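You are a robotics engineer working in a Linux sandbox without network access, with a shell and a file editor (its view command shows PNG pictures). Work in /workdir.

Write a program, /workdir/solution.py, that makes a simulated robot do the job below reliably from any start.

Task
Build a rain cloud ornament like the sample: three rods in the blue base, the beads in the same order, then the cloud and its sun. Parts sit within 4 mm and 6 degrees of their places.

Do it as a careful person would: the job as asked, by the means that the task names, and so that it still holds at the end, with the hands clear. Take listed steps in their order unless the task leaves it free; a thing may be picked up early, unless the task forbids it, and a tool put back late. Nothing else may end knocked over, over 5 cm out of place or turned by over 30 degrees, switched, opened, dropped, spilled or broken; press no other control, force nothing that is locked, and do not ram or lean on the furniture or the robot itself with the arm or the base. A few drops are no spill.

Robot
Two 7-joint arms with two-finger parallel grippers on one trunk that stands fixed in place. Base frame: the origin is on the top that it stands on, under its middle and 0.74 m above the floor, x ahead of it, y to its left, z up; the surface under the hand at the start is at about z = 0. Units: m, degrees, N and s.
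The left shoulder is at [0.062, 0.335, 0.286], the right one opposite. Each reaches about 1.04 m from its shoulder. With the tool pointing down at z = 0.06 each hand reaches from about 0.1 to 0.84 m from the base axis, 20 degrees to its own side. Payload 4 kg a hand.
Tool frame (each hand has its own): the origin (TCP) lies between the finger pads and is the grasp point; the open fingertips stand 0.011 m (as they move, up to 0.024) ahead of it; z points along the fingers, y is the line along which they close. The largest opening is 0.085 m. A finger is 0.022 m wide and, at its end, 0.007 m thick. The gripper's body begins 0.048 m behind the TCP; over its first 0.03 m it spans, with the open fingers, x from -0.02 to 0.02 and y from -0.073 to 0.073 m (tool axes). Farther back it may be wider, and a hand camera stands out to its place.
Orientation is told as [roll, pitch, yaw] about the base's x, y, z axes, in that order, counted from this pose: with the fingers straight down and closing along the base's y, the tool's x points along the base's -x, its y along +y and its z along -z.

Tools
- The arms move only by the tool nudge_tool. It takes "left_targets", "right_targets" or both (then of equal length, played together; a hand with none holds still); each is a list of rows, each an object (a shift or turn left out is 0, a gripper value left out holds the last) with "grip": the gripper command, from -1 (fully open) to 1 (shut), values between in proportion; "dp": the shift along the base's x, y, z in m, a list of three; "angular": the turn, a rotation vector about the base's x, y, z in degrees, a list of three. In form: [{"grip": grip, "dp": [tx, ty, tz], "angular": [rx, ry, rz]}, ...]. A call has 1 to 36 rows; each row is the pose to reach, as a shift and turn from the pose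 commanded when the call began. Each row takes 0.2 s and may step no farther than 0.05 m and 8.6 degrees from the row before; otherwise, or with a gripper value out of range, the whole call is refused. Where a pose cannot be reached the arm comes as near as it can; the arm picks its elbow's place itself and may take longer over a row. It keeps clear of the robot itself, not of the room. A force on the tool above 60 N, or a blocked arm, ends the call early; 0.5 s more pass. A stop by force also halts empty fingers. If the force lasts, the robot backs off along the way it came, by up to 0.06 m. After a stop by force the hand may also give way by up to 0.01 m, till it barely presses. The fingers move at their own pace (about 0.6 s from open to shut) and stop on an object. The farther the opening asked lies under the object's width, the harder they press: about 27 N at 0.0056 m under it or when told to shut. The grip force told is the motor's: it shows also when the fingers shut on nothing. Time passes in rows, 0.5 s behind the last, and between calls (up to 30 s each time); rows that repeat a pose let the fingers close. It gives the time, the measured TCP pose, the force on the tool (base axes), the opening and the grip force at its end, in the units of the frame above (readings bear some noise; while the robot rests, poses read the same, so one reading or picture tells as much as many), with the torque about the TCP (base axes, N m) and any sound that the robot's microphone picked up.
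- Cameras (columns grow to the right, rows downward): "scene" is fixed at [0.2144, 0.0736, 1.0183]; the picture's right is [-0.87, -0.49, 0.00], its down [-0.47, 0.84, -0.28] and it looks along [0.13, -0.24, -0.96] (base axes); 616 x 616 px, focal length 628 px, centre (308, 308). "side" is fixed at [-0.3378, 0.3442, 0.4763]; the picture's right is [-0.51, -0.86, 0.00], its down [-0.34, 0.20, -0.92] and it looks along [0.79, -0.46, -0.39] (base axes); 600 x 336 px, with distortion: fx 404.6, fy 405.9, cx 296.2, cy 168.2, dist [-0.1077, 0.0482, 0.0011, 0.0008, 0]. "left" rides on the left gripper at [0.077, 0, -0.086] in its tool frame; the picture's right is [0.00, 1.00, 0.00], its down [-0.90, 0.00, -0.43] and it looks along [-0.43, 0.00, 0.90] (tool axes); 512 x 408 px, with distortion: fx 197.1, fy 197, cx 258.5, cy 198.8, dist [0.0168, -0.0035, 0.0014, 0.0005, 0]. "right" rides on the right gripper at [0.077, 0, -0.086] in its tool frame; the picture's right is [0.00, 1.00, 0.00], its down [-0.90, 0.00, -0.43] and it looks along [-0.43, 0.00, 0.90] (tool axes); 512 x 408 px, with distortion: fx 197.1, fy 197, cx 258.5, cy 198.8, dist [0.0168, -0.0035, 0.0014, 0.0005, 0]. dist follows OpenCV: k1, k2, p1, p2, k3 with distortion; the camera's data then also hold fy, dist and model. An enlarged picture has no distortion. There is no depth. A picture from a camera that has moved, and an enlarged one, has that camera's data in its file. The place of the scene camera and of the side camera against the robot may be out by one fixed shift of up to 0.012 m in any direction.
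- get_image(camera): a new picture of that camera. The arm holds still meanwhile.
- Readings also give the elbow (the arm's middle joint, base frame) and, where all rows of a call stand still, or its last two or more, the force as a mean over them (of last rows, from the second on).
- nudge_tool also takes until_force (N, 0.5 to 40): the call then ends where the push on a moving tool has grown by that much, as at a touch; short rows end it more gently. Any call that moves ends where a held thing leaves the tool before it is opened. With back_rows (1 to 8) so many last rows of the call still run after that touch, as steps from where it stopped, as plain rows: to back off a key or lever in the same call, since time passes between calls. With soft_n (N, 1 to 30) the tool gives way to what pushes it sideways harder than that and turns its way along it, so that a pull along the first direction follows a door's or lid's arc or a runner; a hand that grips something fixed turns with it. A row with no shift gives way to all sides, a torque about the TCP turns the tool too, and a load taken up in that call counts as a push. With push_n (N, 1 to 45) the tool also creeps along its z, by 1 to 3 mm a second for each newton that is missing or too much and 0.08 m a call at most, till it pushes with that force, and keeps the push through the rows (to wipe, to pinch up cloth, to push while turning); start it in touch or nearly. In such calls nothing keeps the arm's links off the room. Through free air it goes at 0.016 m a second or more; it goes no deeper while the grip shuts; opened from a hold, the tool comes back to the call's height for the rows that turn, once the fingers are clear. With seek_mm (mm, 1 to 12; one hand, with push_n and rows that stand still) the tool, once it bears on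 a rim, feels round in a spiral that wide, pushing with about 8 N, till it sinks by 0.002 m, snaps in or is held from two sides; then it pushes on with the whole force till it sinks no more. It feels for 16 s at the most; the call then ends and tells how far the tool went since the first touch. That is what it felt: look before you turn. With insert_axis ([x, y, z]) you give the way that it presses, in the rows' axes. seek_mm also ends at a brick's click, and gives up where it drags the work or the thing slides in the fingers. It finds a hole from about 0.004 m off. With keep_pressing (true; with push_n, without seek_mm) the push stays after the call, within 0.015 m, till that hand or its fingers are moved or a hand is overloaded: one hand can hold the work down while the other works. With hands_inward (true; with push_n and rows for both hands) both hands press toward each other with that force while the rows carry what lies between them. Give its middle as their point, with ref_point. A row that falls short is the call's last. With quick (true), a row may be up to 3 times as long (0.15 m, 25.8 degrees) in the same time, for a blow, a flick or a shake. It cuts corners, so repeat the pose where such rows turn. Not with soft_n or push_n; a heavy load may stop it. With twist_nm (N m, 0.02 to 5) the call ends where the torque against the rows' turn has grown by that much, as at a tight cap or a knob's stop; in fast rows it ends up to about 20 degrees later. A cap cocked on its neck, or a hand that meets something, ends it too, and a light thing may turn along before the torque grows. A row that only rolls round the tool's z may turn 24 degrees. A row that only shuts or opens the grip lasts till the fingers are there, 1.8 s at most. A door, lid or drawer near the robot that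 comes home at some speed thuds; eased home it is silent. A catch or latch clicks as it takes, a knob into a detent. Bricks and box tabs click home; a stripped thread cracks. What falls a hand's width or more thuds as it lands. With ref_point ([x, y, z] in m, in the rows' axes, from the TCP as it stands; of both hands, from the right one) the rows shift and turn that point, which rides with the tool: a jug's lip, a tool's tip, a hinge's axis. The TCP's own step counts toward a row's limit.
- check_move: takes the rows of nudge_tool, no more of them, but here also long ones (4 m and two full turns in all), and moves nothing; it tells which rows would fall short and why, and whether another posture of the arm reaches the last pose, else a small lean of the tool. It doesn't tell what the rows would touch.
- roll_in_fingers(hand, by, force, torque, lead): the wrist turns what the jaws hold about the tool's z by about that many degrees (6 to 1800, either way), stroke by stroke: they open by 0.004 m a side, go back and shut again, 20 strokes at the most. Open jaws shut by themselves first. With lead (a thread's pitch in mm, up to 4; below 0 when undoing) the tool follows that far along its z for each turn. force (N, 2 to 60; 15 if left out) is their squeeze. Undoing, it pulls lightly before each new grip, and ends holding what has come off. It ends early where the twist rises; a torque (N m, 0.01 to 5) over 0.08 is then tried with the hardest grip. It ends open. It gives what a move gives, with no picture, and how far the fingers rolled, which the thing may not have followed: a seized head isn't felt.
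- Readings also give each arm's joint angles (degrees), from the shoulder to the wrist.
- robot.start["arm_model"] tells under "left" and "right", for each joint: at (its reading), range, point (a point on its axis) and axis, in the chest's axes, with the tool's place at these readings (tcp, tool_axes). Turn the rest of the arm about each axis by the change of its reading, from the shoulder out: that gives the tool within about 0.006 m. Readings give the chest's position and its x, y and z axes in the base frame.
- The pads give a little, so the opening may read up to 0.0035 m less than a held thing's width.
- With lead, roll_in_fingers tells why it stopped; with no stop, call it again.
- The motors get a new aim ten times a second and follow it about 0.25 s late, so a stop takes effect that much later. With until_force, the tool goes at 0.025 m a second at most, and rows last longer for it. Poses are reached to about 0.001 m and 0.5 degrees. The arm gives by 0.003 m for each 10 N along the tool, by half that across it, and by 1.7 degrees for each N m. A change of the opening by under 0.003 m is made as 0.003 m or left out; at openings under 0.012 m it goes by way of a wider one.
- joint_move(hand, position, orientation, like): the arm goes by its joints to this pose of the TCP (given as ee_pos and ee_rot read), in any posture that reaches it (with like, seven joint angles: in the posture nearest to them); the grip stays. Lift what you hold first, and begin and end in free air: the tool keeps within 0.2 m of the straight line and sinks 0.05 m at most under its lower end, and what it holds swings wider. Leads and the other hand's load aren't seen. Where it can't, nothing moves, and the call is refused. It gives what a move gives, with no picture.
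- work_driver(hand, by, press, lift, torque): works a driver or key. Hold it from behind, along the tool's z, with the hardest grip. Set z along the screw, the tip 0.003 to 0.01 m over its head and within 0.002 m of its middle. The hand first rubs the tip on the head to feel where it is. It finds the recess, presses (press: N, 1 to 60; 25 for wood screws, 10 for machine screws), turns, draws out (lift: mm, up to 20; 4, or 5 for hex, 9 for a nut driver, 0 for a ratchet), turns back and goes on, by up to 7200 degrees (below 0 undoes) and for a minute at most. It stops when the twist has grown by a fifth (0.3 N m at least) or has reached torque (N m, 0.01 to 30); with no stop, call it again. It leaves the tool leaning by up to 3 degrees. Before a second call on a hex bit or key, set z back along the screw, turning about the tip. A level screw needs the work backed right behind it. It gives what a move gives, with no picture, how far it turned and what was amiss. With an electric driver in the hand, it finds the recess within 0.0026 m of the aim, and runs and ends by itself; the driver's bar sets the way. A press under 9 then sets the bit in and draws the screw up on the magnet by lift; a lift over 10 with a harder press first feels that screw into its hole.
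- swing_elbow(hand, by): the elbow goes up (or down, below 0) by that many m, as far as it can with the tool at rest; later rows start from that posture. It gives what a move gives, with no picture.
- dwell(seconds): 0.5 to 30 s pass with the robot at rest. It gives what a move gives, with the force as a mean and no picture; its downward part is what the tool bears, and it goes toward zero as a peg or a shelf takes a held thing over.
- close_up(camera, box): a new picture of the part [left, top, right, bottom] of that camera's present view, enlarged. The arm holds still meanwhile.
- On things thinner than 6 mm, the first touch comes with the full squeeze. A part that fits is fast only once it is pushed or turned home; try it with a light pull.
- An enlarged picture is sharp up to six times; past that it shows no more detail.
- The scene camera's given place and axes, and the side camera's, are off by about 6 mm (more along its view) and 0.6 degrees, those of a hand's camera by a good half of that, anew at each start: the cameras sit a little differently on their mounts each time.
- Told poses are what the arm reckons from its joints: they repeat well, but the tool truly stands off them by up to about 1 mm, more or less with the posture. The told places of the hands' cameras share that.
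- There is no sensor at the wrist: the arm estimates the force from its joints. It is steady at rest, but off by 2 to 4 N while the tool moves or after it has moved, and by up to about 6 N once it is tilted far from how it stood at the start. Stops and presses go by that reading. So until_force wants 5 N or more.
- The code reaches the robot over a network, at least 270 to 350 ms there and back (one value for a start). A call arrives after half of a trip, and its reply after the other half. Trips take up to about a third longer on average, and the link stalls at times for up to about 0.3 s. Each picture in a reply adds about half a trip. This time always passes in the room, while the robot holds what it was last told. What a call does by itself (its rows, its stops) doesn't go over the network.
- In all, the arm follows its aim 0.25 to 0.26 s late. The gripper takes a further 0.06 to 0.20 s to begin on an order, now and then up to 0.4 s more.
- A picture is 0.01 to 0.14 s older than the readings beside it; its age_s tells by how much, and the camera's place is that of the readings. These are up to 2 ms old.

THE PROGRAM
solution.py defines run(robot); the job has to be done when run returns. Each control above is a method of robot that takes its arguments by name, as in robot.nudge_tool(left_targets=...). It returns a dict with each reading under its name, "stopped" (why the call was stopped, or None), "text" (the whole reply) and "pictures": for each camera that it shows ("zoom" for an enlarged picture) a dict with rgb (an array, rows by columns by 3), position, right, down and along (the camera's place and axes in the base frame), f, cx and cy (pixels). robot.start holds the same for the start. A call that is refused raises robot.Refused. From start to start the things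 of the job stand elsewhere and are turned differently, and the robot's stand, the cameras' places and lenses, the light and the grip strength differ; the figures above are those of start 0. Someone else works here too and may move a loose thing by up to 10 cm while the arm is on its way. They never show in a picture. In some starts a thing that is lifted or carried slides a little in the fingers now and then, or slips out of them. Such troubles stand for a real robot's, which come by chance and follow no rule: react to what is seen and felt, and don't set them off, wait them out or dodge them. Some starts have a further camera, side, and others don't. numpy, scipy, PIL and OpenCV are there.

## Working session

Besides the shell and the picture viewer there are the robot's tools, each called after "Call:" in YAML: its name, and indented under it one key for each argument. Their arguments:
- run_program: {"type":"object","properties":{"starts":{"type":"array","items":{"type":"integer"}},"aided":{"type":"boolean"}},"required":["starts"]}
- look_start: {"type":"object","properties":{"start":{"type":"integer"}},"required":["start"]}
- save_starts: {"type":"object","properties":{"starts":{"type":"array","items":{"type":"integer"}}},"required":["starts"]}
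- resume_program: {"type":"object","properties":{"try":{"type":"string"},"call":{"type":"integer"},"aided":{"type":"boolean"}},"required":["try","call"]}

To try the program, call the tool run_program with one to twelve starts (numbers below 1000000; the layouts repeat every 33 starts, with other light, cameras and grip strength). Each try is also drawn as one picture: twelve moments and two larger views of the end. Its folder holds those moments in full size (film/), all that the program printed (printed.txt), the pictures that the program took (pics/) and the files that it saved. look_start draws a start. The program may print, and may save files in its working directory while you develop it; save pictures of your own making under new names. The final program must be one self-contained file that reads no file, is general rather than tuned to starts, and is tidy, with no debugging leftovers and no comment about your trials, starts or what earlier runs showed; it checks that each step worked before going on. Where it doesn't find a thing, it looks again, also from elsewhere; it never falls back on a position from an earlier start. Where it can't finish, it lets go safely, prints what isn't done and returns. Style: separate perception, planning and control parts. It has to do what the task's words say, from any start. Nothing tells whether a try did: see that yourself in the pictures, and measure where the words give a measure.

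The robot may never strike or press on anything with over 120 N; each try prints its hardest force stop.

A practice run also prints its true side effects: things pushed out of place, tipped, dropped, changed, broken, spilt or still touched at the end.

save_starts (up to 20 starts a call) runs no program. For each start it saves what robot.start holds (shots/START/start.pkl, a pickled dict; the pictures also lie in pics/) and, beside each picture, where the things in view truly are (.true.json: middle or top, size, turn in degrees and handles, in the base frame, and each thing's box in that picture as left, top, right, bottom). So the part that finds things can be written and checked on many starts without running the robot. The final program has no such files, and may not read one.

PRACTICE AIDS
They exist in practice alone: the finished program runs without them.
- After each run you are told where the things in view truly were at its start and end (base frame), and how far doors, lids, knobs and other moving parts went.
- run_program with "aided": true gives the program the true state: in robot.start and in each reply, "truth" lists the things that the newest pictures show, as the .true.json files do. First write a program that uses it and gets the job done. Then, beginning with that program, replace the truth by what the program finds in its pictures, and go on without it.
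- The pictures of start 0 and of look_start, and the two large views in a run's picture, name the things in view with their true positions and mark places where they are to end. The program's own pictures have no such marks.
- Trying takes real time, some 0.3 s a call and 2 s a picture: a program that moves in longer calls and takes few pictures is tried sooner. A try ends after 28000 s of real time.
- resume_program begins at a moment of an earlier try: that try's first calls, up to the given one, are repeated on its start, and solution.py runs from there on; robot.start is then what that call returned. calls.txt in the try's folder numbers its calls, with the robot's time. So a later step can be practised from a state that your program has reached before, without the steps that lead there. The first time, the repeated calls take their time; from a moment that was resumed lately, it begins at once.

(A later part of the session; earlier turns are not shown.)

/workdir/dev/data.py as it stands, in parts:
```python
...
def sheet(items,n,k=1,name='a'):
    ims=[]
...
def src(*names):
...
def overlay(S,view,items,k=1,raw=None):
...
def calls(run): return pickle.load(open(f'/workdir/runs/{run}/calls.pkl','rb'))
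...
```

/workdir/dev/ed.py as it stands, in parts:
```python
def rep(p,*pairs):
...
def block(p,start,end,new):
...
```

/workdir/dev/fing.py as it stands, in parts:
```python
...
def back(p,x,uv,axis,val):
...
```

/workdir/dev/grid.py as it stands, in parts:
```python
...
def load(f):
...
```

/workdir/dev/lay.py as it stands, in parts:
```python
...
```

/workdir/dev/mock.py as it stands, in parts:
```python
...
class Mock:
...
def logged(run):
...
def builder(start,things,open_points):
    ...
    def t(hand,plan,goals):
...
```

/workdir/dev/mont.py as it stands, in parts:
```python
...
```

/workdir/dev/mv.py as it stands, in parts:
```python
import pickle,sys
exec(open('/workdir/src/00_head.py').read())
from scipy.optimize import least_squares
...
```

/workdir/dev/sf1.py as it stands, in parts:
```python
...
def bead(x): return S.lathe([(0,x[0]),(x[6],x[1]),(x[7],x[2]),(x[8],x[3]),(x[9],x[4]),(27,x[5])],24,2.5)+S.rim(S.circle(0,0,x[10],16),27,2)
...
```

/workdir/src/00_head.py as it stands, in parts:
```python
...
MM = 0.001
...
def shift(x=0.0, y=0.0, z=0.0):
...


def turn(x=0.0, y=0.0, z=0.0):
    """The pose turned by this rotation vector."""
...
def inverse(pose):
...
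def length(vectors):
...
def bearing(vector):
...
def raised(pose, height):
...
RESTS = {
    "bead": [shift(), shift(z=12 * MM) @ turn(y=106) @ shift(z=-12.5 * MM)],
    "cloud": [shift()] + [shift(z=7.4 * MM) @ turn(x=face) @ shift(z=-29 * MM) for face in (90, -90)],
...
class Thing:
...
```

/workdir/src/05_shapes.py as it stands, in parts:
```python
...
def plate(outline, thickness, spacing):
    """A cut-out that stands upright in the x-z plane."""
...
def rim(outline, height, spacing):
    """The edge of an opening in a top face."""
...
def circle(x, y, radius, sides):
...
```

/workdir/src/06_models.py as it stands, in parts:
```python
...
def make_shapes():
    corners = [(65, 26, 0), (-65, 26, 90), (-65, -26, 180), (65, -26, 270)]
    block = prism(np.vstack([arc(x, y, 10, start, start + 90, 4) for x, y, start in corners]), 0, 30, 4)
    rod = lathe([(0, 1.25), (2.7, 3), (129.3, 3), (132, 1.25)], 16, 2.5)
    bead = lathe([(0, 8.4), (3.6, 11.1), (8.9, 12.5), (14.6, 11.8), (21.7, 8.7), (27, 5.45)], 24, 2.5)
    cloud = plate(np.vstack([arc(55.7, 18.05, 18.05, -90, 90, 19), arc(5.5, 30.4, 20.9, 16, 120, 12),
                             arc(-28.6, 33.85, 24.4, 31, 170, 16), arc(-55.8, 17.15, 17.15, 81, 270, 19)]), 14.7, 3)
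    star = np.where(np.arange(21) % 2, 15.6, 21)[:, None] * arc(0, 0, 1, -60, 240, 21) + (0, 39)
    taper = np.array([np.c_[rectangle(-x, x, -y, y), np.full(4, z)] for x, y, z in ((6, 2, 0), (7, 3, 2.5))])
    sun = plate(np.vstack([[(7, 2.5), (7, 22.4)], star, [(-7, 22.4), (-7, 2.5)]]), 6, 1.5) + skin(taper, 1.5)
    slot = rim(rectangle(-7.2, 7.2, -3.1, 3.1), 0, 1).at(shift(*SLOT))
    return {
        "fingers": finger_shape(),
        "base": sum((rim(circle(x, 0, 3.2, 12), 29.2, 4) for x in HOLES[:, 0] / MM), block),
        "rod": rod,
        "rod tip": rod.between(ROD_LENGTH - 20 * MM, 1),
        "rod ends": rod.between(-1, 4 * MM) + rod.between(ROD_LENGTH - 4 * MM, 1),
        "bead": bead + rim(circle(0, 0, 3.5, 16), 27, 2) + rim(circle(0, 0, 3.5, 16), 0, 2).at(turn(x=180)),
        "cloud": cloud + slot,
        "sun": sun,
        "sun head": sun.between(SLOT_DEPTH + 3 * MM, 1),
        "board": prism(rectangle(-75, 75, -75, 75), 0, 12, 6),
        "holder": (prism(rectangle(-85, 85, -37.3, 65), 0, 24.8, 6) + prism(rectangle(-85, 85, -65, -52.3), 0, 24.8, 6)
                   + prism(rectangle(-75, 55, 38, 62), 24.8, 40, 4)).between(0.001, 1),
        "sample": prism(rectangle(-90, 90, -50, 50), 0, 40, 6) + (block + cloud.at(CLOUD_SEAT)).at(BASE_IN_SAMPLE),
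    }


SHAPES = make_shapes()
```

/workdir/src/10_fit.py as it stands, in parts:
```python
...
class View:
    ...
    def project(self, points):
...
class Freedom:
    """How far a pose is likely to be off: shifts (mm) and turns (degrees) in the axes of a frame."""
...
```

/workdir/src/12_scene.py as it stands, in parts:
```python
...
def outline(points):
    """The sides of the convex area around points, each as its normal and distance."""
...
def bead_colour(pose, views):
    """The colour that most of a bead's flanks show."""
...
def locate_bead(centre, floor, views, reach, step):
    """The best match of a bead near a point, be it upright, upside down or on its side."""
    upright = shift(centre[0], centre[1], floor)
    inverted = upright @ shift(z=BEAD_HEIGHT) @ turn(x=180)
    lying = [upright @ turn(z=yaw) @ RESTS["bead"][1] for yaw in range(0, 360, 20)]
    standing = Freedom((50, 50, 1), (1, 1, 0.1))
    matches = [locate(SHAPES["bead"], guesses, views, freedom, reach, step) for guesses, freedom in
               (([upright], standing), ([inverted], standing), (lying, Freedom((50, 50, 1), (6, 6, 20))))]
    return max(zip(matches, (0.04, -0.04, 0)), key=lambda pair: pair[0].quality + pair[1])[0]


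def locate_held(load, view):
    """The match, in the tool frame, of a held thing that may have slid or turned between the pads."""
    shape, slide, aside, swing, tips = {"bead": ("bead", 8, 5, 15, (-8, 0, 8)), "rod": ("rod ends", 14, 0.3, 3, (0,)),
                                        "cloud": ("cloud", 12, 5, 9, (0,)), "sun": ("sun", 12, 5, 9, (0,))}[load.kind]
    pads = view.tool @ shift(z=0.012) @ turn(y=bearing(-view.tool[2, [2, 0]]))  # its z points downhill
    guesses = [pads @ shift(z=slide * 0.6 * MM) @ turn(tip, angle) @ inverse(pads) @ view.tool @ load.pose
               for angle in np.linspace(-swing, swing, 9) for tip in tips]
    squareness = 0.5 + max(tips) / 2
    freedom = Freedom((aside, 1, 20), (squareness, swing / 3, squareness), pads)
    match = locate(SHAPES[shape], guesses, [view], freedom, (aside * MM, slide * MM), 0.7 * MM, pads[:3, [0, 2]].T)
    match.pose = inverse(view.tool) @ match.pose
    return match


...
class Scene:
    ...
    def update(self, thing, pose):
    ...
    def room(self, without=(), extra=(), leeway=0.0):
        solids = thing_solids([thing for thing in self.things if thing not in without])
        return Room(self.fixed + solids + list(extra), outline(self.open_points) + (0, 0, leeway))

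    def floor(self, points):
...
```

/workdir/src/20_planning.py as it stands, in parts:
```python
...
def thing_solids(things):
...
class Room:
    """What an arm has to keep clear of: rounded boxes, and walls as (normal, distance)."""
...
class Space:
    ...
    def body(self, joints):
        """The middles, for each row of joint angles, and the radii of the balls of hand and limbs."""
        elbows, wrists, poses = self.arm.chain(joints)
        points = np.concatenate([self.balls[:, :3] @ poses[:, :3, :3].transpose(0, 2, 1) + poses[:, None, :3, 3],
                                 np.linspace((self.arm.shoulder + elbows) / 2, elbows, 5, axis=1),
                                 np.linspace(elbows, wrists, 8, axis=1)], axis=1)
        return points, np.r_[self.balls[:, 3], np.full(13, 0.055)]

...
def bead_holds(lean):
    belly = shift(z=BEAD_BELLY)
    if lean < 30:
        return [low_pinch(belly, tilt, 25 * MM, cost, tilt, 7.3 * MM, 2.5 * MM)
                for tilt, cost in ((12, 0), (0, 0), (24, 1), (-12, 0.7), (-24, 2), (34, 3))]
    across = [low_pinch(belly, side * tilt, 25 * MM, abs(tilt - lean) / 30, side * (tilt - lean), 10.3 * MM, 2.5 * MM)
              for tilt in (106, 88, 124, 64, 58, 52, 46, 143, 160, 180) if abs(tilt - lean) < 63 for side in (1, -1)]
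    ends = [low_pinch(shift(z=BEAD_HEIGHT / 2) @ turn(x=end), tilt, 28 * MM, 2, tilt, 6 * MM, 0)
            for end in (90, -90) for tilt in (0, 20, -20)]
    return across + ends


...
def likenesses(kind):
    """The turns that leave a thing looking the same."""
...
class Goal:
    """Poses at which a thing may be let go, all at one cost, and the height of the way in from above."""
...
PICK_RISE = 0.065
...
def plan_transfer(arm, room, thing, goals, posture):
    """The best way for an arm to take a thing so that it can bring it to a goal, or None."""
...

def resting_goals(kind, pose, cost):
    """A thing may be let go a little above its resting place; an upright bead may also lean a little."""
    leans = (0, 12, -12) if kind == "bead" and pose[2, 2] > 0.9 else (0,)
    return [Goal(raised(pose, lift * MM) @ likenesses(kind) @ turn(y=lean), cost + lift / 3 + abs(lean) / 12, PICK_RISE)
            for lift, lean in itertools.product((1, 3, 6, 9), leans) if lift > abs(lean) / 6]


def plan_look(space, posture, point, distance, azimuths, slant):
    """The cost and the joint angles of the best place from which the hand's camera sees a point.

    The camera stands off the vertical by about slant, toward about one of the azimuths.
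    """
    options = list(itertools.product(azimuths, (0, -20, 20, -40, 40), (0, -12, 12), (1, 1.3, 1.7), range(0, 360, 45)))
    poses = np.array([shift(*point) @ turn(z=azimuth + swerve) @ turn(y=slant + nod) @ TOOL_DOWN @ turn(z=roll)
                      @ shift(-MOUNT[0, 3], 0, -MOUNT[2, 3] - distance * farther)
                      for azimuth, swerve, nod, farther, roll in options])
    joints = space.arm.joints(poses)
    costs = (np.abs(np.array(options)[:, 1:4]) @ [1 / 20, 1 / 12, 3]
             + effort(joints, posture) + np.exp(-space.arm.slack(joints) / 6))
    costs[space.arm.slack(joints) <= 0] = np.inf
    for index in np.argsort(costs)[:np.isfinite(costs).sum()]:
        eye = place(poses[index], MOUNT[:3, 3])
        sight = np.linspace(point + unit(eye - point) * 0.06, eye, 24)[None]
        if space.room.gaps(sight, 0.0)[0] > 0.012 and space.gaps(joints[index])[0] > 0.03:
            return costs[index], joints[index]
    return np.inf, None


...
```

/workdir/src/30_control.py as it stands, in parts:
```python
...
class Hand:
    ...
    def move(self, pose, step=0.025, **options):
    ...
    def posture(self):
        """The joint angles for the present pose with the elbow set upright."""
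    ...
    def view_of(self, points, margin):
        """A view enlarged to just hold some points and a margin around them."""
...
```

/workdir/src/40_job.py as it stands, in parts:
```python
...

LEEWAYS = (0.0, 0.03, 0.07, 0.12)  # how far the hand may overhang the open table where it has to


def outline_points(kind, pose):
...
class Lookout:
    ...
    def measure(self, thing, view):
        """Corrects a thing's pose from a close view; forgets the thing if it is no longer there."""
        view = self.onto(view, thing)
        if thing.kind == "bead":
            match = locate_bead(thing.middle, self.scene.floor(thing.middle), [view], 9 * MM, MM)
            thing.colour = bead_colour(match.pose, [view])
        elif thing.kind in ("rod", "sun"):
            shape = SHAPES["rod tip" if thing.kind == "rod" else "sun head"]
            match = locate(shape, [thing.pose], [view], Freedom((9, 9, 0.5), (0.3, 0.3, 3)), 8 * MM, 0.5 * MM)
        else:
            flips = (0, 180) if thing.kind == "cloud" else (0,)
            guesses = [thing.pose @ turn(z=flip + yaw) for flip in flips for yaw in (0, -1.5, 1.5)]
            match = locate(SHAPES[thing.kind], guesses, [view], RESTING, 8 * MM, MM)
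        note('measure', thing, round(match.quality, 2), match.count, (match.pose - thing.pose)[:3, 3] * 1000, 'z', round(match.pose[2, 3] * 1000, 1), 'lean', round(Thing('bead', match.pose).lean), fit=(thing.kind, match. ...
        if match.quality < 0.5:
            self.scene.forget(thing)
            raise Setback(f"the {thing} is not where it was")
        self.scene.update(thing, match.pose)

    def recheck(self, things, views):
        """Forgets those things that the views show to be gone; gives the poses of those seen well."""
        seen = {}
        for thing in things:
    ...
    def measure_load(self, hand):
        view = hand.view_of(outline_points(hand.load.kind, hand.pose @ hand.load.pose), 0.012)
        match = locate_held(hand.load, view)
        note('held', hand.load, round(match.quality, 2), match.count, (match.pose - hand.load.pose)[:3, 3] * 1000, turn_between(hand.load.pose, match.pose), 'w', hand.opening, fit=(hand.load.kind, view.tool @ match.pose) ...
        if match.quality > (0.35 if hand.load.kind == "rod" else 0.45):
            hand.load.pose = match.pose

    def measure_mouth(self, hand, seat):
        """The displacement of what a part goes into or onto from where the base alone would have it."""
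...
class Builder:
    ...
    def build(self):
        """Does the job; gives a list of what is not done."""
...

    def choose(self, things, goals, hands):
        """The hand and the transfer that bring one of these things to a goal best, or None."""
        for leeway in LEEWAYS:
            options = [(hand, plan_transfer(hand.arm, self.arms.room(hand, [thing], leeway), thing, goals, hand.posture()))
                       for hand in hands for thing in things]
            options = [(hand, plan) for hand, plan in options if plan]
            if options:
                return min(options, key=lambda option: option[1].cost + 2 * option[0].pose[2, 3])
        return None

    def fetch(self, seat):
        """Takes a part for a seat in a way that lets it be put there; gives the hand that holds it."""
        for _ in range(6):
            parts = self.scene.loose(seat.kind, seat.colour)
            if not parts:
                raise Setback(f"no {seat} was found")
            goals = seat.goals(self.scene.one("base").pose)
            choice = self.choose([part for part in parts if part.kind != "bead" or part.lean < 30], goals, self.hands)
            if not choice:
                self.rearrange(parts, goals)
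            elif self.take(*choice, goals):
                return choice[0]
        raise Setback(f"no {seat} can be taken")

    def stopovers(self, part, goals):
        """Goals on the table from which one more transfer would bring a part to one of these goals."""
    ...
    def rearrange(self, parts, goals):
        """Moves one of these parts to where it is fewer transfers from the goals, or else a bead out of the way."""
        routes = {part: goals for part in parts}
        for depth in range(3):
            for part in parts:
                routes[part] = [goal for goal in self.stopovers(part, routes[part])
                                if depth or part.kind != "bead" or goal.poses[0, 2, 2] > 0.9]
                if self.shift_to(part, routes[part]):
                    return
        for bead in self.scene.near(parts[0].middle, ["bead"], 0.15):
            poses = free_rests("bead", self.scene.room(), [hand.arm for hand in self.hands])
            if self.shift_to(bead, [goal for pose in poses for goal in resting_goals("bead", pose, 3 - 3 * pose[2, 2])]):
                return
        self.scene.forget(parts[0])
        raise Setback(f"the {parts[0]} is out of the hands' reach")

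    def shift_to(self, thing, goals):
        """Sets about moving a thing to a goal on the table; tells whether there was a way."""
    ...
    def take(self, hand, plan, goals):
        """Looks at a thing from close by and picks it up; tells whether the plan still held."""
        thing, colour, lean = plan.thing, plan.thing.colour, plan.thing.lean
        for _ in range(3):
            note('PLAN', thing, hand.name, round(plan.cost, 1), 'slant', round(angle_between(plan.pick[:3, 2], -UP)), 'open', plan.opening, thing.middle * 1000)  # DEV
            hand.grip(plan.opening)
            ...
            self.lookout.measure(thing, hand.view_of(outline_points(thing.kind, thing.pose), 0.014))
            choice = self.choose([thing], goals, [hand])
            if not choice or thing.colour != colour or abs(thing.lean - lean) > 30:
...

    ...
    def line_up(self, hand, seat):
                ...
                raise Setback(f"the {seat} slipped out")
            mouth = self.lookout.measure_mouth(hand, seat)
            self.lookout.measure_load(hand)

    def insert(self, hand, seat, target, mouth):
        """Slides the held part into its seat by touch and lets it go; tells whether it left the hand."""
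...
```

```bash
cd /workdir && python - <<'E'
import sys; sys.path.insert(0,'dev')
from ed import *
rep('00_head.py','shift(z=12 * MM) @ turn(y=106)','shift(z=10.7 * MM) @ turn(y=109)')
rep('06_models.py','''    cloud = plate(''','''    bead.creases &= bead.edges[:, 0, 2] > MM
    cloud = plate(''','rim(circle(0, 0, 3.5, 16), 0, 2).at','rim(circle(0, 0, 3.5, 16), -1, 2).at')
rep('12_scene.py','''for yaw in range(0, 360, 20)]''','''for yaw in range(0, 360, 10)]''','Freedom((50, 50, 1), (6, 6, 20))','Freedom((50, 50, 1), (4, 4, 20))',
'''        solids = thing_solids([thing for thing in self.things if thing not in without])
        return Room(self.fixed + solids + list(extra), outline(self.open_points) + (0, 0, leeway))
''','''        """Walls are taken to rise wherever the open table ends, except at the robot's own back."""
        walls = outline(self.open_points)
        walls[:, 2] += leeway + 0.15 * (walls[:, 0] < -0.5)
        solids = thing_solids([thing for thing in self.things if thing not in without])
        return Room(self.fixed + solids + list(extra), walls)
''','def locate_held(load, view):','def locate_held(load, views):','''    pads = view.tool @ shift(z=0.012) @ turn(y=bearing(-view.tool[2, [2, 0]]))''','''    tool = views[-1].tool
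    for view in views:
        view.tool = tool  # the load rides with the camera; only the background differs
    pads = tool @ shift(z=0.012) @ turn(y=bearing(-tool[2, [2, 0]]))''','inverse(pads) @ view.tool @ load.pose','inverse(pads) @ tool @ load.pose',
'guesses, [view], freedom, (aside','guesses, views, freedom, (aside','match.pose = inverse(view.tool) @ match.pose\n    return match\n','match.pose = inverse(tool) @ match.pose\n    return match\n')
rep('20_planning.py','np.r_[self.balls[:, 3], np.full(13, 0.055)]','np.r_[self.balls[:, 3], np.full(5, 0.08), np.linspace(0.08, 0.055, 8)]',
'''25 * MM, abs(tilt - lean) / 30, side * (tilt - lean), 10.3 * MM, 2.5 * MM)
              for tilt in (106, 88, 124, 64, 58, 52, 46, 143, 160, 180) if abs(tilt - lean) < 63 for side in (1, -1)]''',
'''25 * MM, abs(tilt - lean) / 30, side * (tilt - lean), 9.3 * MM, 3.5 * MM)
              for tilt in (106, 90, 78, 66, 56, 124, 143, 160, 180) if abs(tilt - lean) < 58 for side in (1, -1)]''')
block('20_planning.py','def resting_goals','def plan_look','''def resting_goals(kind, pose, cost):
    return [Goal(raised(pose, lift * MM) @ likenesses(kind), cost + lift, PICK_RISE) for lift in (0.5, 2)]


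''')
rep('40_job.py','''LEEWAYS = (0.0, 0.03, 0.07, 0.12)  # how far the hand may overhang the open table where it has to

''','','''        view = hand.view_of(outline_points(hand.load.kind, hand.pose @ hand.load.pose), 0.012)
        match = locate_held(hand.load, view)
''','''        """Corrects the pose of a held thing; a rod shows so little that it is seen against two backgrounds."""
        views = []
        for pose in [raised(hand.aim, 0.025)] * (hand.load.kind == "rod") + [hand.aim]:
            if pose is not hand.aim:
                hand.move(pose)
            views.append(hand.view_of(outline_points(hand.load.kind, hand.pose @ hand.load.pose), 0.012))
        match = locate_held(hand.load, views)
''','fit=(hand.load.kind, view.tool @ match.pose)','fit=(hand.load.kind, views[-1].tool @ match.pose)','''            mouth = self.lookout.measure_mouth(hand, seat)
            self.lookout.measure_load(hand)
''','''            self.lookout.measure_load(hand)
            mouth = self.lookout.measure_mouth(hand, seat)
''','for leeway in LEEWAYS:\n            room','for leeway in (0.0, 0.008):\n            room','self.choose([thing], goals, [hand])','self.choose([thing], goals, [hand], 0.005)',
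'''            thing.colour = bead_colour(match.pose, [view])
''','','''        self.scene.update(thing, match.pose)

    def recheck''','''        self.scene.update(thing, match.pose)
        if thing.kind == "bead":
            thing.colour = bead_colour(match.pose, [view])

    def recheck''')
block('40_job.py','    def choose(self','    def fetch','''    def choose(self, things, goals, hands, leeway=0.0):
        """The hand and the transfer that bring one of these things to a goal best, or None."""
        options = [(hand, plan_transfer(hand.arm, self.arms.room(hand, [thing], leeway), thing, goals, hand.posture()))
                   for hand in hands for thing in things]
        return min((option for option in options if option[1]), default=None,
                   key=lambda option: option[1].cost + 2 * option[0].pose[2, 3])

''')
rep('40_job.py','self.choose([part for part in parts if part.kind != "bead" or part.lean < 30], goals, self.hands)','self.choose(parts, goals, self.hands)',
'''        for depth in range(3):
            for part in parts:
                routes[part] = [goal for goal in self.stopovers(part, routes[part])
                                if depth or part.kind != "bead" or goal.poses[0, 2, 2] > 0.9]
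                if self.shift_to(part, routes[part]):
                    return
''','''        for part in parts * 2:
            routes[part] = self.stopovers(part, routes[part])
            if self.shift_to(part, routes[part]):
                return
''')
E
python - <<'E'
import sys; sys.path.insert(0,'dev')
from data import *
S=src(); S.note=lambda *a,**k:None
ims=[]
for r,idx in [('010_start2',[280,339]),('010_start17',[310,336]),('010_start9',[267])]:
    for e in views(S,r,idx):
        mid=S.Thing('bead',e['fit'][1]).middle; m=S.locate_bead(mid,0,[e['view']],.009,.001); t=S.Thing('bead',m.pose); print(m.quality,t.middle*1000,t.lean)
        ims.append((overlay(S,e['view'],[(S.SHAPES['bead'],m.pose)],1,e['pic']['rgb']),r))
ims.append((views(S,'010_start16',[68])[0]['pic']['rgb'],'16'))
sheet(ims,3,.7)
E
python dev/mock.py '010*'
```

```text
0.7468285396482002 [120.83 186.04  11.18] 116.8685689916946
0.7279382544733806 [120.74 186.97  10.91] 111.43394192901134
0.8116085882669595 [207.06 146.09  10.5 ] 110.1235312864219
0.8305234122856209 [207.04 146.36   9.79] 110.11567523382378
0.7695068437370643 [432.67  84.16  10.2 ] 110.04484968366809
010_start1 20 [] picks 15 maxcost 6.4 []
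010_start10 12 [] picks 14 maxcost 5.0 []
010_start15 12 [] picks 14 maxcost 6.5 []
010_start16 14 [] picks 14 maxcost 5.7 []
010_start17 13 [] picks 14 maxcost 6.9 []
010_start2 21 [] picks 15 maxcost 6.8 []Traceback (most recent call last):
  File "/workdir/dev/mock.py", line 59, in <module>
    print(os.path.basename(d),round(time.time()-t0),left[:1],'picks',sum(l.startswith('grip') for l in LOG),'maxcost',max(float(l.split(' slant')[0].split()[-1]) for l in LOG if l.startswith('PLAN')),sorted({l[:60] for l in LOG if l.startswith(('SETBACK','NO WAY'))})[:3],flush=True)
                                                                                                                      ~~~^^^^^^^^^^^^^^^^^^^^^^^^^^^^^^^^^^^^^^^^^^^^^^^^^^^^^^^^^^^^^^^^^^^^^^^^^^^^^^
ValueError: max() iterable argument is empty
```

View /workdir/view/a.png

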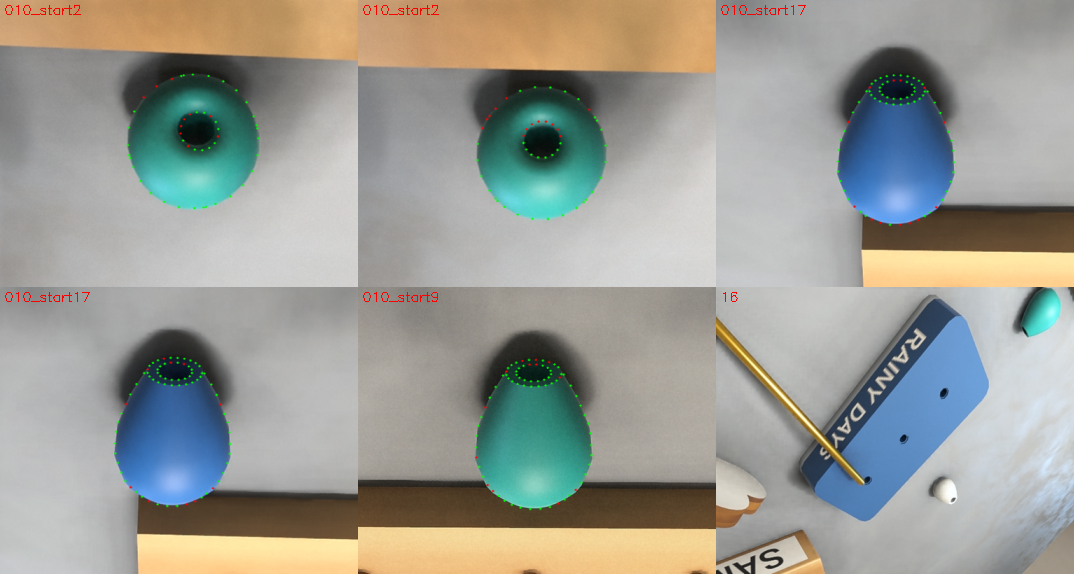

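```bash
cd /workdir && python - <<'E'
import sys; sys.path.insert(0,'dev')
from mock import *
st,th,op=logged('010_start4'); print([t.kind for t in th])
b=builder(st,th,op); print(b.build()[:1],LOG[:3])
E
grep "large\|scan" runs/010_start4/notes.txt | cut -c1-110 | head -30
```

```text
['board', 'cloud', 'bead', 'bead', 'bead', 'bead', 'bead', 'bead', 'base', 'holder', 'rod', 'rod', 'rod', 'sun', 'bead', 'bead', 'bead', 'bead']
['the whole ornament (the sample was not found)'] []
[16 t=30 cpu=3]   large board 0.96 0.95 1.0
[17 t=30 cpu=4]   large cloud 0.65 0.9 1.0
[24 t=30 cpu=5] scan left missing ['sample', 'base', 'holder', 'sun', 'rod', 'bead'] 6
[27 t=30 cpu=6]   large base 0.86 0.85 1.0
[28 t=30 cpu=7]   large holder 0.78 0.74 1.0
[33 t=30 cpu=7] scan right missing ['sample'] 10
[36 t=51 cpu=8] scan left missing ['sample'] 10
[39 t=59 cpu=9] scan left missing ['sample'] 10
[42 t=66 cpu=10] scan right missing ['sample'] 10
[46 t=73 cpu=11]   large sample 0.67 0.78 1.0
[46 t=73 cpu=11] scan right missing [] 9
[127 t=201 cpu=16] scan right missing [] 10
[247 t=392 cpu=26] scan right missing [] 9
[337 t=566 cpu=61] scan right missing ['bead'] 8
[342 t=573 cpu=62] scan right missing ['bead'] 8
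[348 t=582 cpu=63] scan right missing ['bead'] 8
[355 t=589 cpu=64] scan left missing [] 9
[365 t=663 cpu=145] scan left missing [] 9
[374 t=735 cpu=232] scan left missing [] 9
[384 t=808 cpu=332] scan left missing [] 9
[394 t=881 cpu=433] scan left missing [] 9
[403 t=955 cpu=524] scan left missing [] 9
[414 t=1025 cpu=600] scan left missing [] 9
```

```bash
cd /workdir && cat > dev/t_phantom.py <<'E'
import sys; sys.path.insert(0,'/workdir/dev')
from data import *
import re
S=src(); S.note=lambda *a,**k:None
ims=[];good=[];bad=[]
for d in sorted(sum((glob.glob(f'/workdir/runs/{a}*') for a in sys.argv[1:]),[])):
    r=os.path.basename(d); c=calls(r)
    for l in open(d+'/notes.txt'):
        m=re.match(r'\[(\d+) .*?\]   bead (\w+) ([\d.]+) \[(.*)\]',l)
        if not m: continue
        i=int(m.group(1)); p=np.array(m.group(4).split(),float)/1000; q=float(m.group(3))
        T=[t['centre'] for x in c[max(i-6,0):i+6] for t in x['reply'].get('truth') or [] if t['name']=='raindrop bead']
        ok=S.length(np.array(T)-p).min()<.02; (good if ok else bad).append(q)
        if (not ok and q>.52 or ok and q<.55) and len(ims)<12:
            e=views(S,r,[i])[0]; f=[b for a,b in e['fits'] if S.length(S.Thing('bead',b).middle-p)<.002]
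            im=overlay(S,e['view'],[(S.SHAPES['bead'],f[0])],1,e['pic']['rgb']); x,y=np.maximum(e['view'].project(p).astype(int)-100,0); ims.append((im[y:y+200,x:x+200],f'{r[:3]} {r[9:]} {i} {q} {ok}'))
print(np.histogram(good,np.arange(0,1.01,.1))[0],np.histogram(bad,np.arange(0,1.01,.1))[0]); sheet(ims,6)
E
python dev/t_phantom.py 009 010
```

```text
[ 0  0  0  0  2 31 20 48 38 51] [ 0  6 37 50 26  6  0  0  0  0]
```

View /workdir/view/a.png

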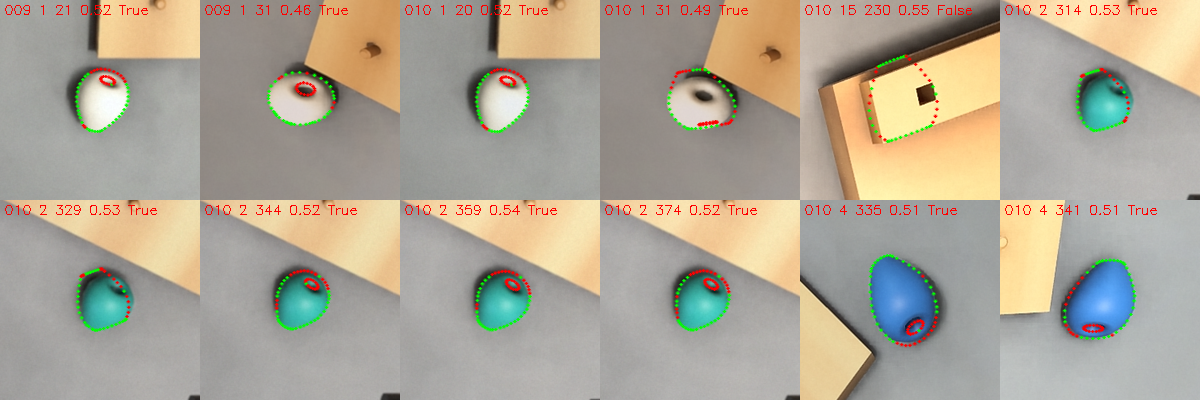

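```bash
cd /workdir && ls && wc -l src/*.py && cat build.sh && ls runs | tail -40 && ls dev
```

```text
__pycache__
build.sh
dev
pics
runs
shots
solution.py
src
start0
view
  145 src/00_head.py
   89 src/05_shapes.py
   38 src/06_models.py
  213 src/10_fit.py
  256 src/12_scene.py
  467 src/20_planning.py
  190 src/30_control.py
  558 src/40_job.py
 1956 total
#!/bin/bash
# build.sh dev [extra files] | final
cd /workdir
if [ "$1" = final ]; then cat src/*.py | grep -v '# DEV$' > solution.py
else shift; cat src/*.py "$@" dev/wrap.py > solution.py; fi
python -m py_compile solution.py && (python -m pyflakes solution.py 2>/dev/null; wc -l solution.py)
003_start0
004_start0
005_start0
006_start0
006_start19
006_start25
006_start27
006_start8
006_start9
007_start0
007_start10
007_start13
007_start20
007_start21
007_start22
007_start23
007_start8
008_start0
008_start8
009_start1
009_start10
009_start13
009_start2
009_start6
009_start8
010_start1
010_start10
010_start15
010_start16
010_start17
010_start2
010_start4
010_start9
base.py
data.py
ed.py
fing.pkl
fing.py
grid.py
job_aided.py
job_calib.py
k0.py
lay.py
mock.py
mont.py
mv.pkl
mv.py
rect.py
rep.py
sf1.py
sf2.py
shapefit.py
sheet.py
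t_held.py
t_phantom.py
t_scene.py
wrap.py
```

```bash
cd /workdir && cat src/00_head.py src/05_shapes.py src/06_models.py
```

```text
"""Builds the rain cloud ornament after its sample: rods, beads, cloud and sun."""
import contextlib
import copy
import itertools
from dataclasses import dataclass

import cv2
import numpy as np
from scipy import ndimage
from scipy.spatial.transform import Rotation

# ======================================================================================
# Geometry and the shapes of the parts (metres, degrees; a pose is a 4 x 4 matrix)
# ======================================================================================

MM = 0.001
UP = np.array([0.0, 0.0, 1.0])


def shift(x=0.0, y=0.0, z=0.0):
    pose = np.eye(4)
    pose[:3, 3] = x, y, z
    return pose


def turn(x=0.0, y=0.0, z=0.0):
    """The pose turned by this rotation vector."""
    pose = np.eye(4)
    pose[:3, :3] = cv2.Rodrigues(np.radians([x, y, z]).astype(float))[0]
    return pose


def place(pose, points):
    """Points of a frame, told in the frame in which its pose is given."""
    return np.asarray(points, float) @ pose[:3, :3].T + pose[:3, 3]


def inverse(pose):
    return np.linalg.inv(pose)


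def length(vectors):
    return np.linalg.norm(vectors, axis=-1)


def unit(vectors):
    return vectors / np.maximum(length(vectors), 1e-12)[..., None]


def bearing(vector):
    return np.degrees(np.arctan2(vector[1], vector[0]))


def angle_between(a, b):
    return np.degrees(np.arccos(np.clip(unit(a) @ unit(b), -1, 1)))


def turn_between(start, end):
    """The rotation vector, in the outer frame, that leads from one pose to the other."""
    return Rotation.from_matrix(end[:3, :3] @ start[:3, :3].T).as_rotvec(degrees=True)


def raised(pose, height):
    return shift(z=height) @ pose


def straight_line(start, end, step=0.04, turn_step=7.5):
    """Evenly spaced poses after start, up to and including end."""
    way, spin = end[:3, 3] - start[:3, 3], turn_between(start, end)
    count = int(max(length(way) / step, length(spin) / turn_step)) + 1
    bare = shift(*-start[:3, 3]) @ start
    return [shift(*(start[:3, 3] + way * part)) @ turn(*(spin * part)) @ bare
            for part in np.arange(1, count + 1) / count]


TOOL_DOWN = turn(y=180)
MOUNT = shift(0.0768, 0, -0.0864) @ turn(y=-25.48) @ turn(z=90)  # a hand's camera in its tool frame

# Every part's frame has its origin in the middle of its foot, z up and x along its length.
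# The lettered front of the base looks along -y, and the cloud's slot is at its +x end.
BASE_SIZE = np.array([150, 72, 30]) * MM
HOLES = np.array([[-42, 0, 30], [0, 0, 30], [42, 0, 30]]) * MM
HOLE_DEPTH = 24 * MM
ROD_LENGTH = 132 * MM
BEAD_HEIGHT = 27 * MM
BEAD_BELLY = 9 * MM
POCKET_DEPTH = 16 * MM
SLOT = np.array([41.9, 0, 36.1]) * MM
SLOT_DEPTH = 14 * MM
ROD_TOP = BASE_SIZE[2] - HOLE_DEPTH + ROD_LENGTH
CLOUD_SEAT = shift(z=ROD_TOP - POCKET_DEPTH)
SUN_IN_CLOUD = shift(*SLOT) @ shift(z=-SLOT_DEPTH)
BASE_IN_SAMPLE = shift(z=40 * MM)
RODS_IN_HOLDER = [shift(x * MM, 50 * MM, 10 * MM) for x in (-55, -10, 35)]
SUN_IN_HOLDER = shift(55 * MM, 5 * MM, 10 * MM)


def bead_seat(rod, level):
    return shift(*HOLES[rod]) @ shift(z=level * BEAD_HEIGHT)


# How each part can rest on a flat surface, with its middle over the origin.
RESTS = {
    "bead": [shift(), shift(z=10.7 * MM) @ turn(y=109) @ shift(z=-12.5 * MM)],
    "cloud": [shift()] + [shift(z=7.4 * MM) @ turn(x=face) @ shift(z=-29 * MM) for face in (90, -90)],
    "rod": [shift(z=3 * MM) @ turn(y=90) @ shift(z=-ROD_LENGTH / 2)],
    "sun": [shift(z=3 * MM) @ turn(x=90) @ shift(z=-39 * MM)],
}

# Rounded boxes that enclose each kind of thing: middle, half sizes, rounding (mm).
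SOLIDS = {
    "base": [((0, 0, 15), (75, 36, 15), 0)],
    "rod": [((0, 0, 66), (0, 0, 63), 3)],
    "bead": [((0, 0, 12.5), (0, 0, 3.5), 12.5)],
    "cloud": [((0, 0, 18), (72.5, 7.5, 18), 0), ((-13, 0, 45), (38, 7.5, 13), 0)],
    "sun": [((0, 0, 39), (19, 3, 19), 0), ((0, 0, 10), (7, 3, 10), 0)],
    "holder": [((0, 0, 12.5), (85, 65, 12.5), 0), ((-10, 50, 20), (65, 12.5, 20), 0)],
    "board": [((0, 0, 6), (75, 75, 6), 0)] + [((x, y, 14), (0, 0, 4), 2.5)
                                              for x in (-48, 0, 48) for y in (-48, 0, 48)],
    "sample": [((0, 0, 20), (90, 50, 20), 0), ((0, 0, 55), (75, 36, 15), 2), ((0, 0, 157), (70, 10, 85), 6)],
}


@dataclass(eq=False)
class Thing:
    kind: str
    pose: np.ndarray
    colour: str = ""
    seat: np.ndarray = None  # its pose in the base's frame, once it is part of the ornament

    @property
    def middle(self):
        return place(self.pose, np.array(SOLIDS[self.kind][0][0]) * MM)

    @property
    def lean(self):
        return angle_between(self.pose[:3, 2], UP)

    def __str__(self):
        return f"{self.colour} {self.kind}".strip()


class Setback(Exception):
    """A step did not work out; the scene has to be looked at afresh."""



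@dataclass
class Shape:
    """What a thing shows to a camera.

    An edge row holds a point, the edge's direction and the normals of the two faces that meet
    there; creases are the edges that show even where they are not on the outline. A wall row
    holds a corner and two sides of a face that may hide edges.
    """
    edges: np.ndarray
    creases: np.ndarray
    walls: np.ndarray

    def __add__(self, other):
        return Shape(np.r_[self.edges, other.edges], np.r_[self.creases, other.creases],
                     np.r_[self.walls, other.walls])

    def at(self, pose):
        edges, walls = self.edges @ pose[:3, :3].T, self.walls @ pose[:3, :3].T
        edges[:, 0] += pose[:3, 3]
        walls[:, 0] += pose[:3, 3]
        return Shape(edges, self.creases, walls)

    def between(self, low, high):
        """Only the edges between two heights."""
        kept = (self.edges[:, 0, 2] > low) & (self.edges[:, 0, 2] < high)
        return Shape(self.edges[kept], self.creases[kept], self.walls)


def edge_rows(starts, ends, normals, other_normals, spacing):
    rows = []
    for start, end, *faces in zip(*(np.reshape(a, (-1, 3)) for a in (starts, ends, normals, other_normals))):
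        count = max(1, round(length(end - start) / spacing))
        rows += [((start + (end - start) * (k + 0.5) / count) * MM, unit(end - start), *faces) for k in range(count)]
    return np.array(rows)


def skin(rings, spacing):
    """The closed surface over anticlockwise rings of points (mm), from the lowest ring up."""
    onward = np.roll(rings, -1, axis=1)
    sides = unit(np.cross((onward - rings)[:-1], np.diff(rings, axis=0)))
    cap = np.broadcast_to(UP, sides[:1].shape)
    edges = np.r_[edge_rows(rings, onward, np.r_[-cap, sides], np.r_[sides, cap], spacing),
                  edge_rows(rings[:-1], rings[1:], np.roll(sides, 1, axis=1), sides, spacing)]
    return Shape(edges, (edges[:, 2] * edges[:, 3]).sum(axis=1) < 0.75, np.empty((0, 3, 3)))


def prism(outline, low, high, spacing):
    rings = np.array([np.c_[outline, np.full(len(outline), z)] for z in (low, high)], float)
    shape = skin(rings, spacing)
    shape.walls = np.stack([rings[0], np.roll(rings[0], -1, axis=0) - rings[0], rings[1] - rings[0]], axis=1) * MM
    return shape


def plate(outline, thickness, spacing):
    """A cut-out that stands upright in the x-z plane."""
    return prism(outline, -thickness / 2, thickness / 2, spacing).at(turn(x=90))


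def lathe(profile, sides, spacing):
    return skin(np.array([np.c_[circle(0, 0, r, sides), np.full(sides, z)] for z, r in profile]), spacing)


def wire(points, spacing, facing=(1, 0, 0)):
    """Edges from point to point (mm) that show from one side."""
    normals = np.broadcast_to(facing, points[1:].shape)
    edges = edge_rows(points[:-1], points[1:], normals, normals, spacing)
    return Shape(edges, np.ones(len(edges), bool), np.empty((0, 3, 3)))


def rim(outline, height, spacing):
    """The edge of an opening in a top face."""
    return wire(np.c_[np.r_[outline, outline[:1]], np.full(len(outline) + 1, height)], spacing, UP)


def arc(x, y, radius, start, end, count):
    angles = np.radians(np.linspace(start, end, count))
    return np.c_[x + radius * np.cos(angles), y + radius * np.sin(angles)]


def circle(x, y, radius, sides):
    return arc(x, y, radius, 0, 360 - 360 / sides, sides)


def rectangle(left, right, near, far):
    return np.array([(left, near), (right, near), (right, far), (left, far)])


def finger_shape():
    """The pads of the wide open fingers and the ridge of the palm, in the tool frame."""
    pad = plate(np.vstack([[(-11.9, -26.1), (12.5, -26.1)], arc(3.4, 2.8, 9.1, 0, 90, 6),
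                           arc(-2.8, 2.8, 9.1, 90, 180, 6)]), 5.1, 1.5)
    ridge = np.array([(10.65, y, -49.1 if y else -51.2) for y in (-14.7, -7.4, 0, 7.4, 14.7)])
    return pad.at(shift(y=45.7 * MM)) + pad.at(shift(y=-45.7 * MM)) + wire(ridge, 1)


def make_shapes():
    corners = [(65, 26, 0), (-65, 26, 90), (-65, -26, 180), (65, -26, 270)]
    block = prism(np.vstack([arc(x, y, 10, start, start + 90, 4) for x, y, start in corners]), 0, 30, 4)
    rod = lathe([(0, 1.25), (2.7, 3), (129.3, 3), (132, 1.25)], 16, 2.5)
    bead = lathe([(0, 8.4), (3.6, 11.1), (8.9, 12.5), (14.6, 11.8), (21.7, 8.7), (27, 5.45)], 24, 2.5)
    bead.creases &= bead.edges[:, 0, 2] > MM
    cloud = plate(np.vstack([arc(55.7, 18.05, 18.05, -90, 90, 19), arc(5.5, 30.4, 20.9, 16, 120, 12),
                             arc(-28.6, 33.85, 24.4, 31, 170, 16), arc(-55.8, 17.15, 17.15, 81, 270, 19)]), 14.7, 3)
    star = np.where(np.arange(21) % 2, 15.6, 21)[:, None] * arc(0, 0, 1, -60, 240, 21) + (0, 39)
    taper = np.array([np.c_[rectangle(-x, x, -y, y), np.full(4, z)] for x, y, z in ((6, 2, 0), (7, 3, 2.5))])
    sun = plate(np.vstack([[(7, 2.5), (7, 22.4)], star, [(-7, 22.4), (-7, 2.5)]]), 6, 1.5) + skin(taper, 1.5)
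    slot = rim(rectangle(-7.2, 7.2, -3.1, 3.1), 0, 1).at(shift(*SLOT))
    return {
        "fingers": finger_shape(),
        "base": sum((rim(circle(x, 0, 3.2, 12), 29.2, 4) for x in HOLES[:, 0] / MM), block),
        "rod": rod,
        "rod tip": rod.between(ROD_LENGTH - 20 * MM, 1),
        "rod ends": rod.between(-1, 4 * MM) + rod.between(ROD_LENGTH - 4 * MM, 1),
        "bead": bead + rim(circle(0, 0, 3.5, 16), 27, 2) + rim(circle(0, 0, 3.5, 16), -1, 2).at(turn(x=180)),
        "cloud": cloud + slot,
        "sun": sun,
        "sun head": sun.between(SLOT_DEPTH + 3 * MM, 1),
        "board": prism(rectangle(-75, 75, -75, 75), 0, 12, 6),
        "holder": (prism(rectangle(-85, 85, -37.3, 65), 0, 24.8, 6) + prism(rectangle(-85, 85, -65, -52.3), 0, 24.8, 6)
                   + prism(rectangle(-75, 55, 38, 62), 24.8, 40, 4)).between(0.001, 1),
        "sample": prism(rectangle(-90, 90, -50, 50), 0, 40, 6) + (block + cloud.at(CLOUD_SEAT)).at(BASE_IN_SAMPLE),
    }


SHAPES = make_shapes()
```

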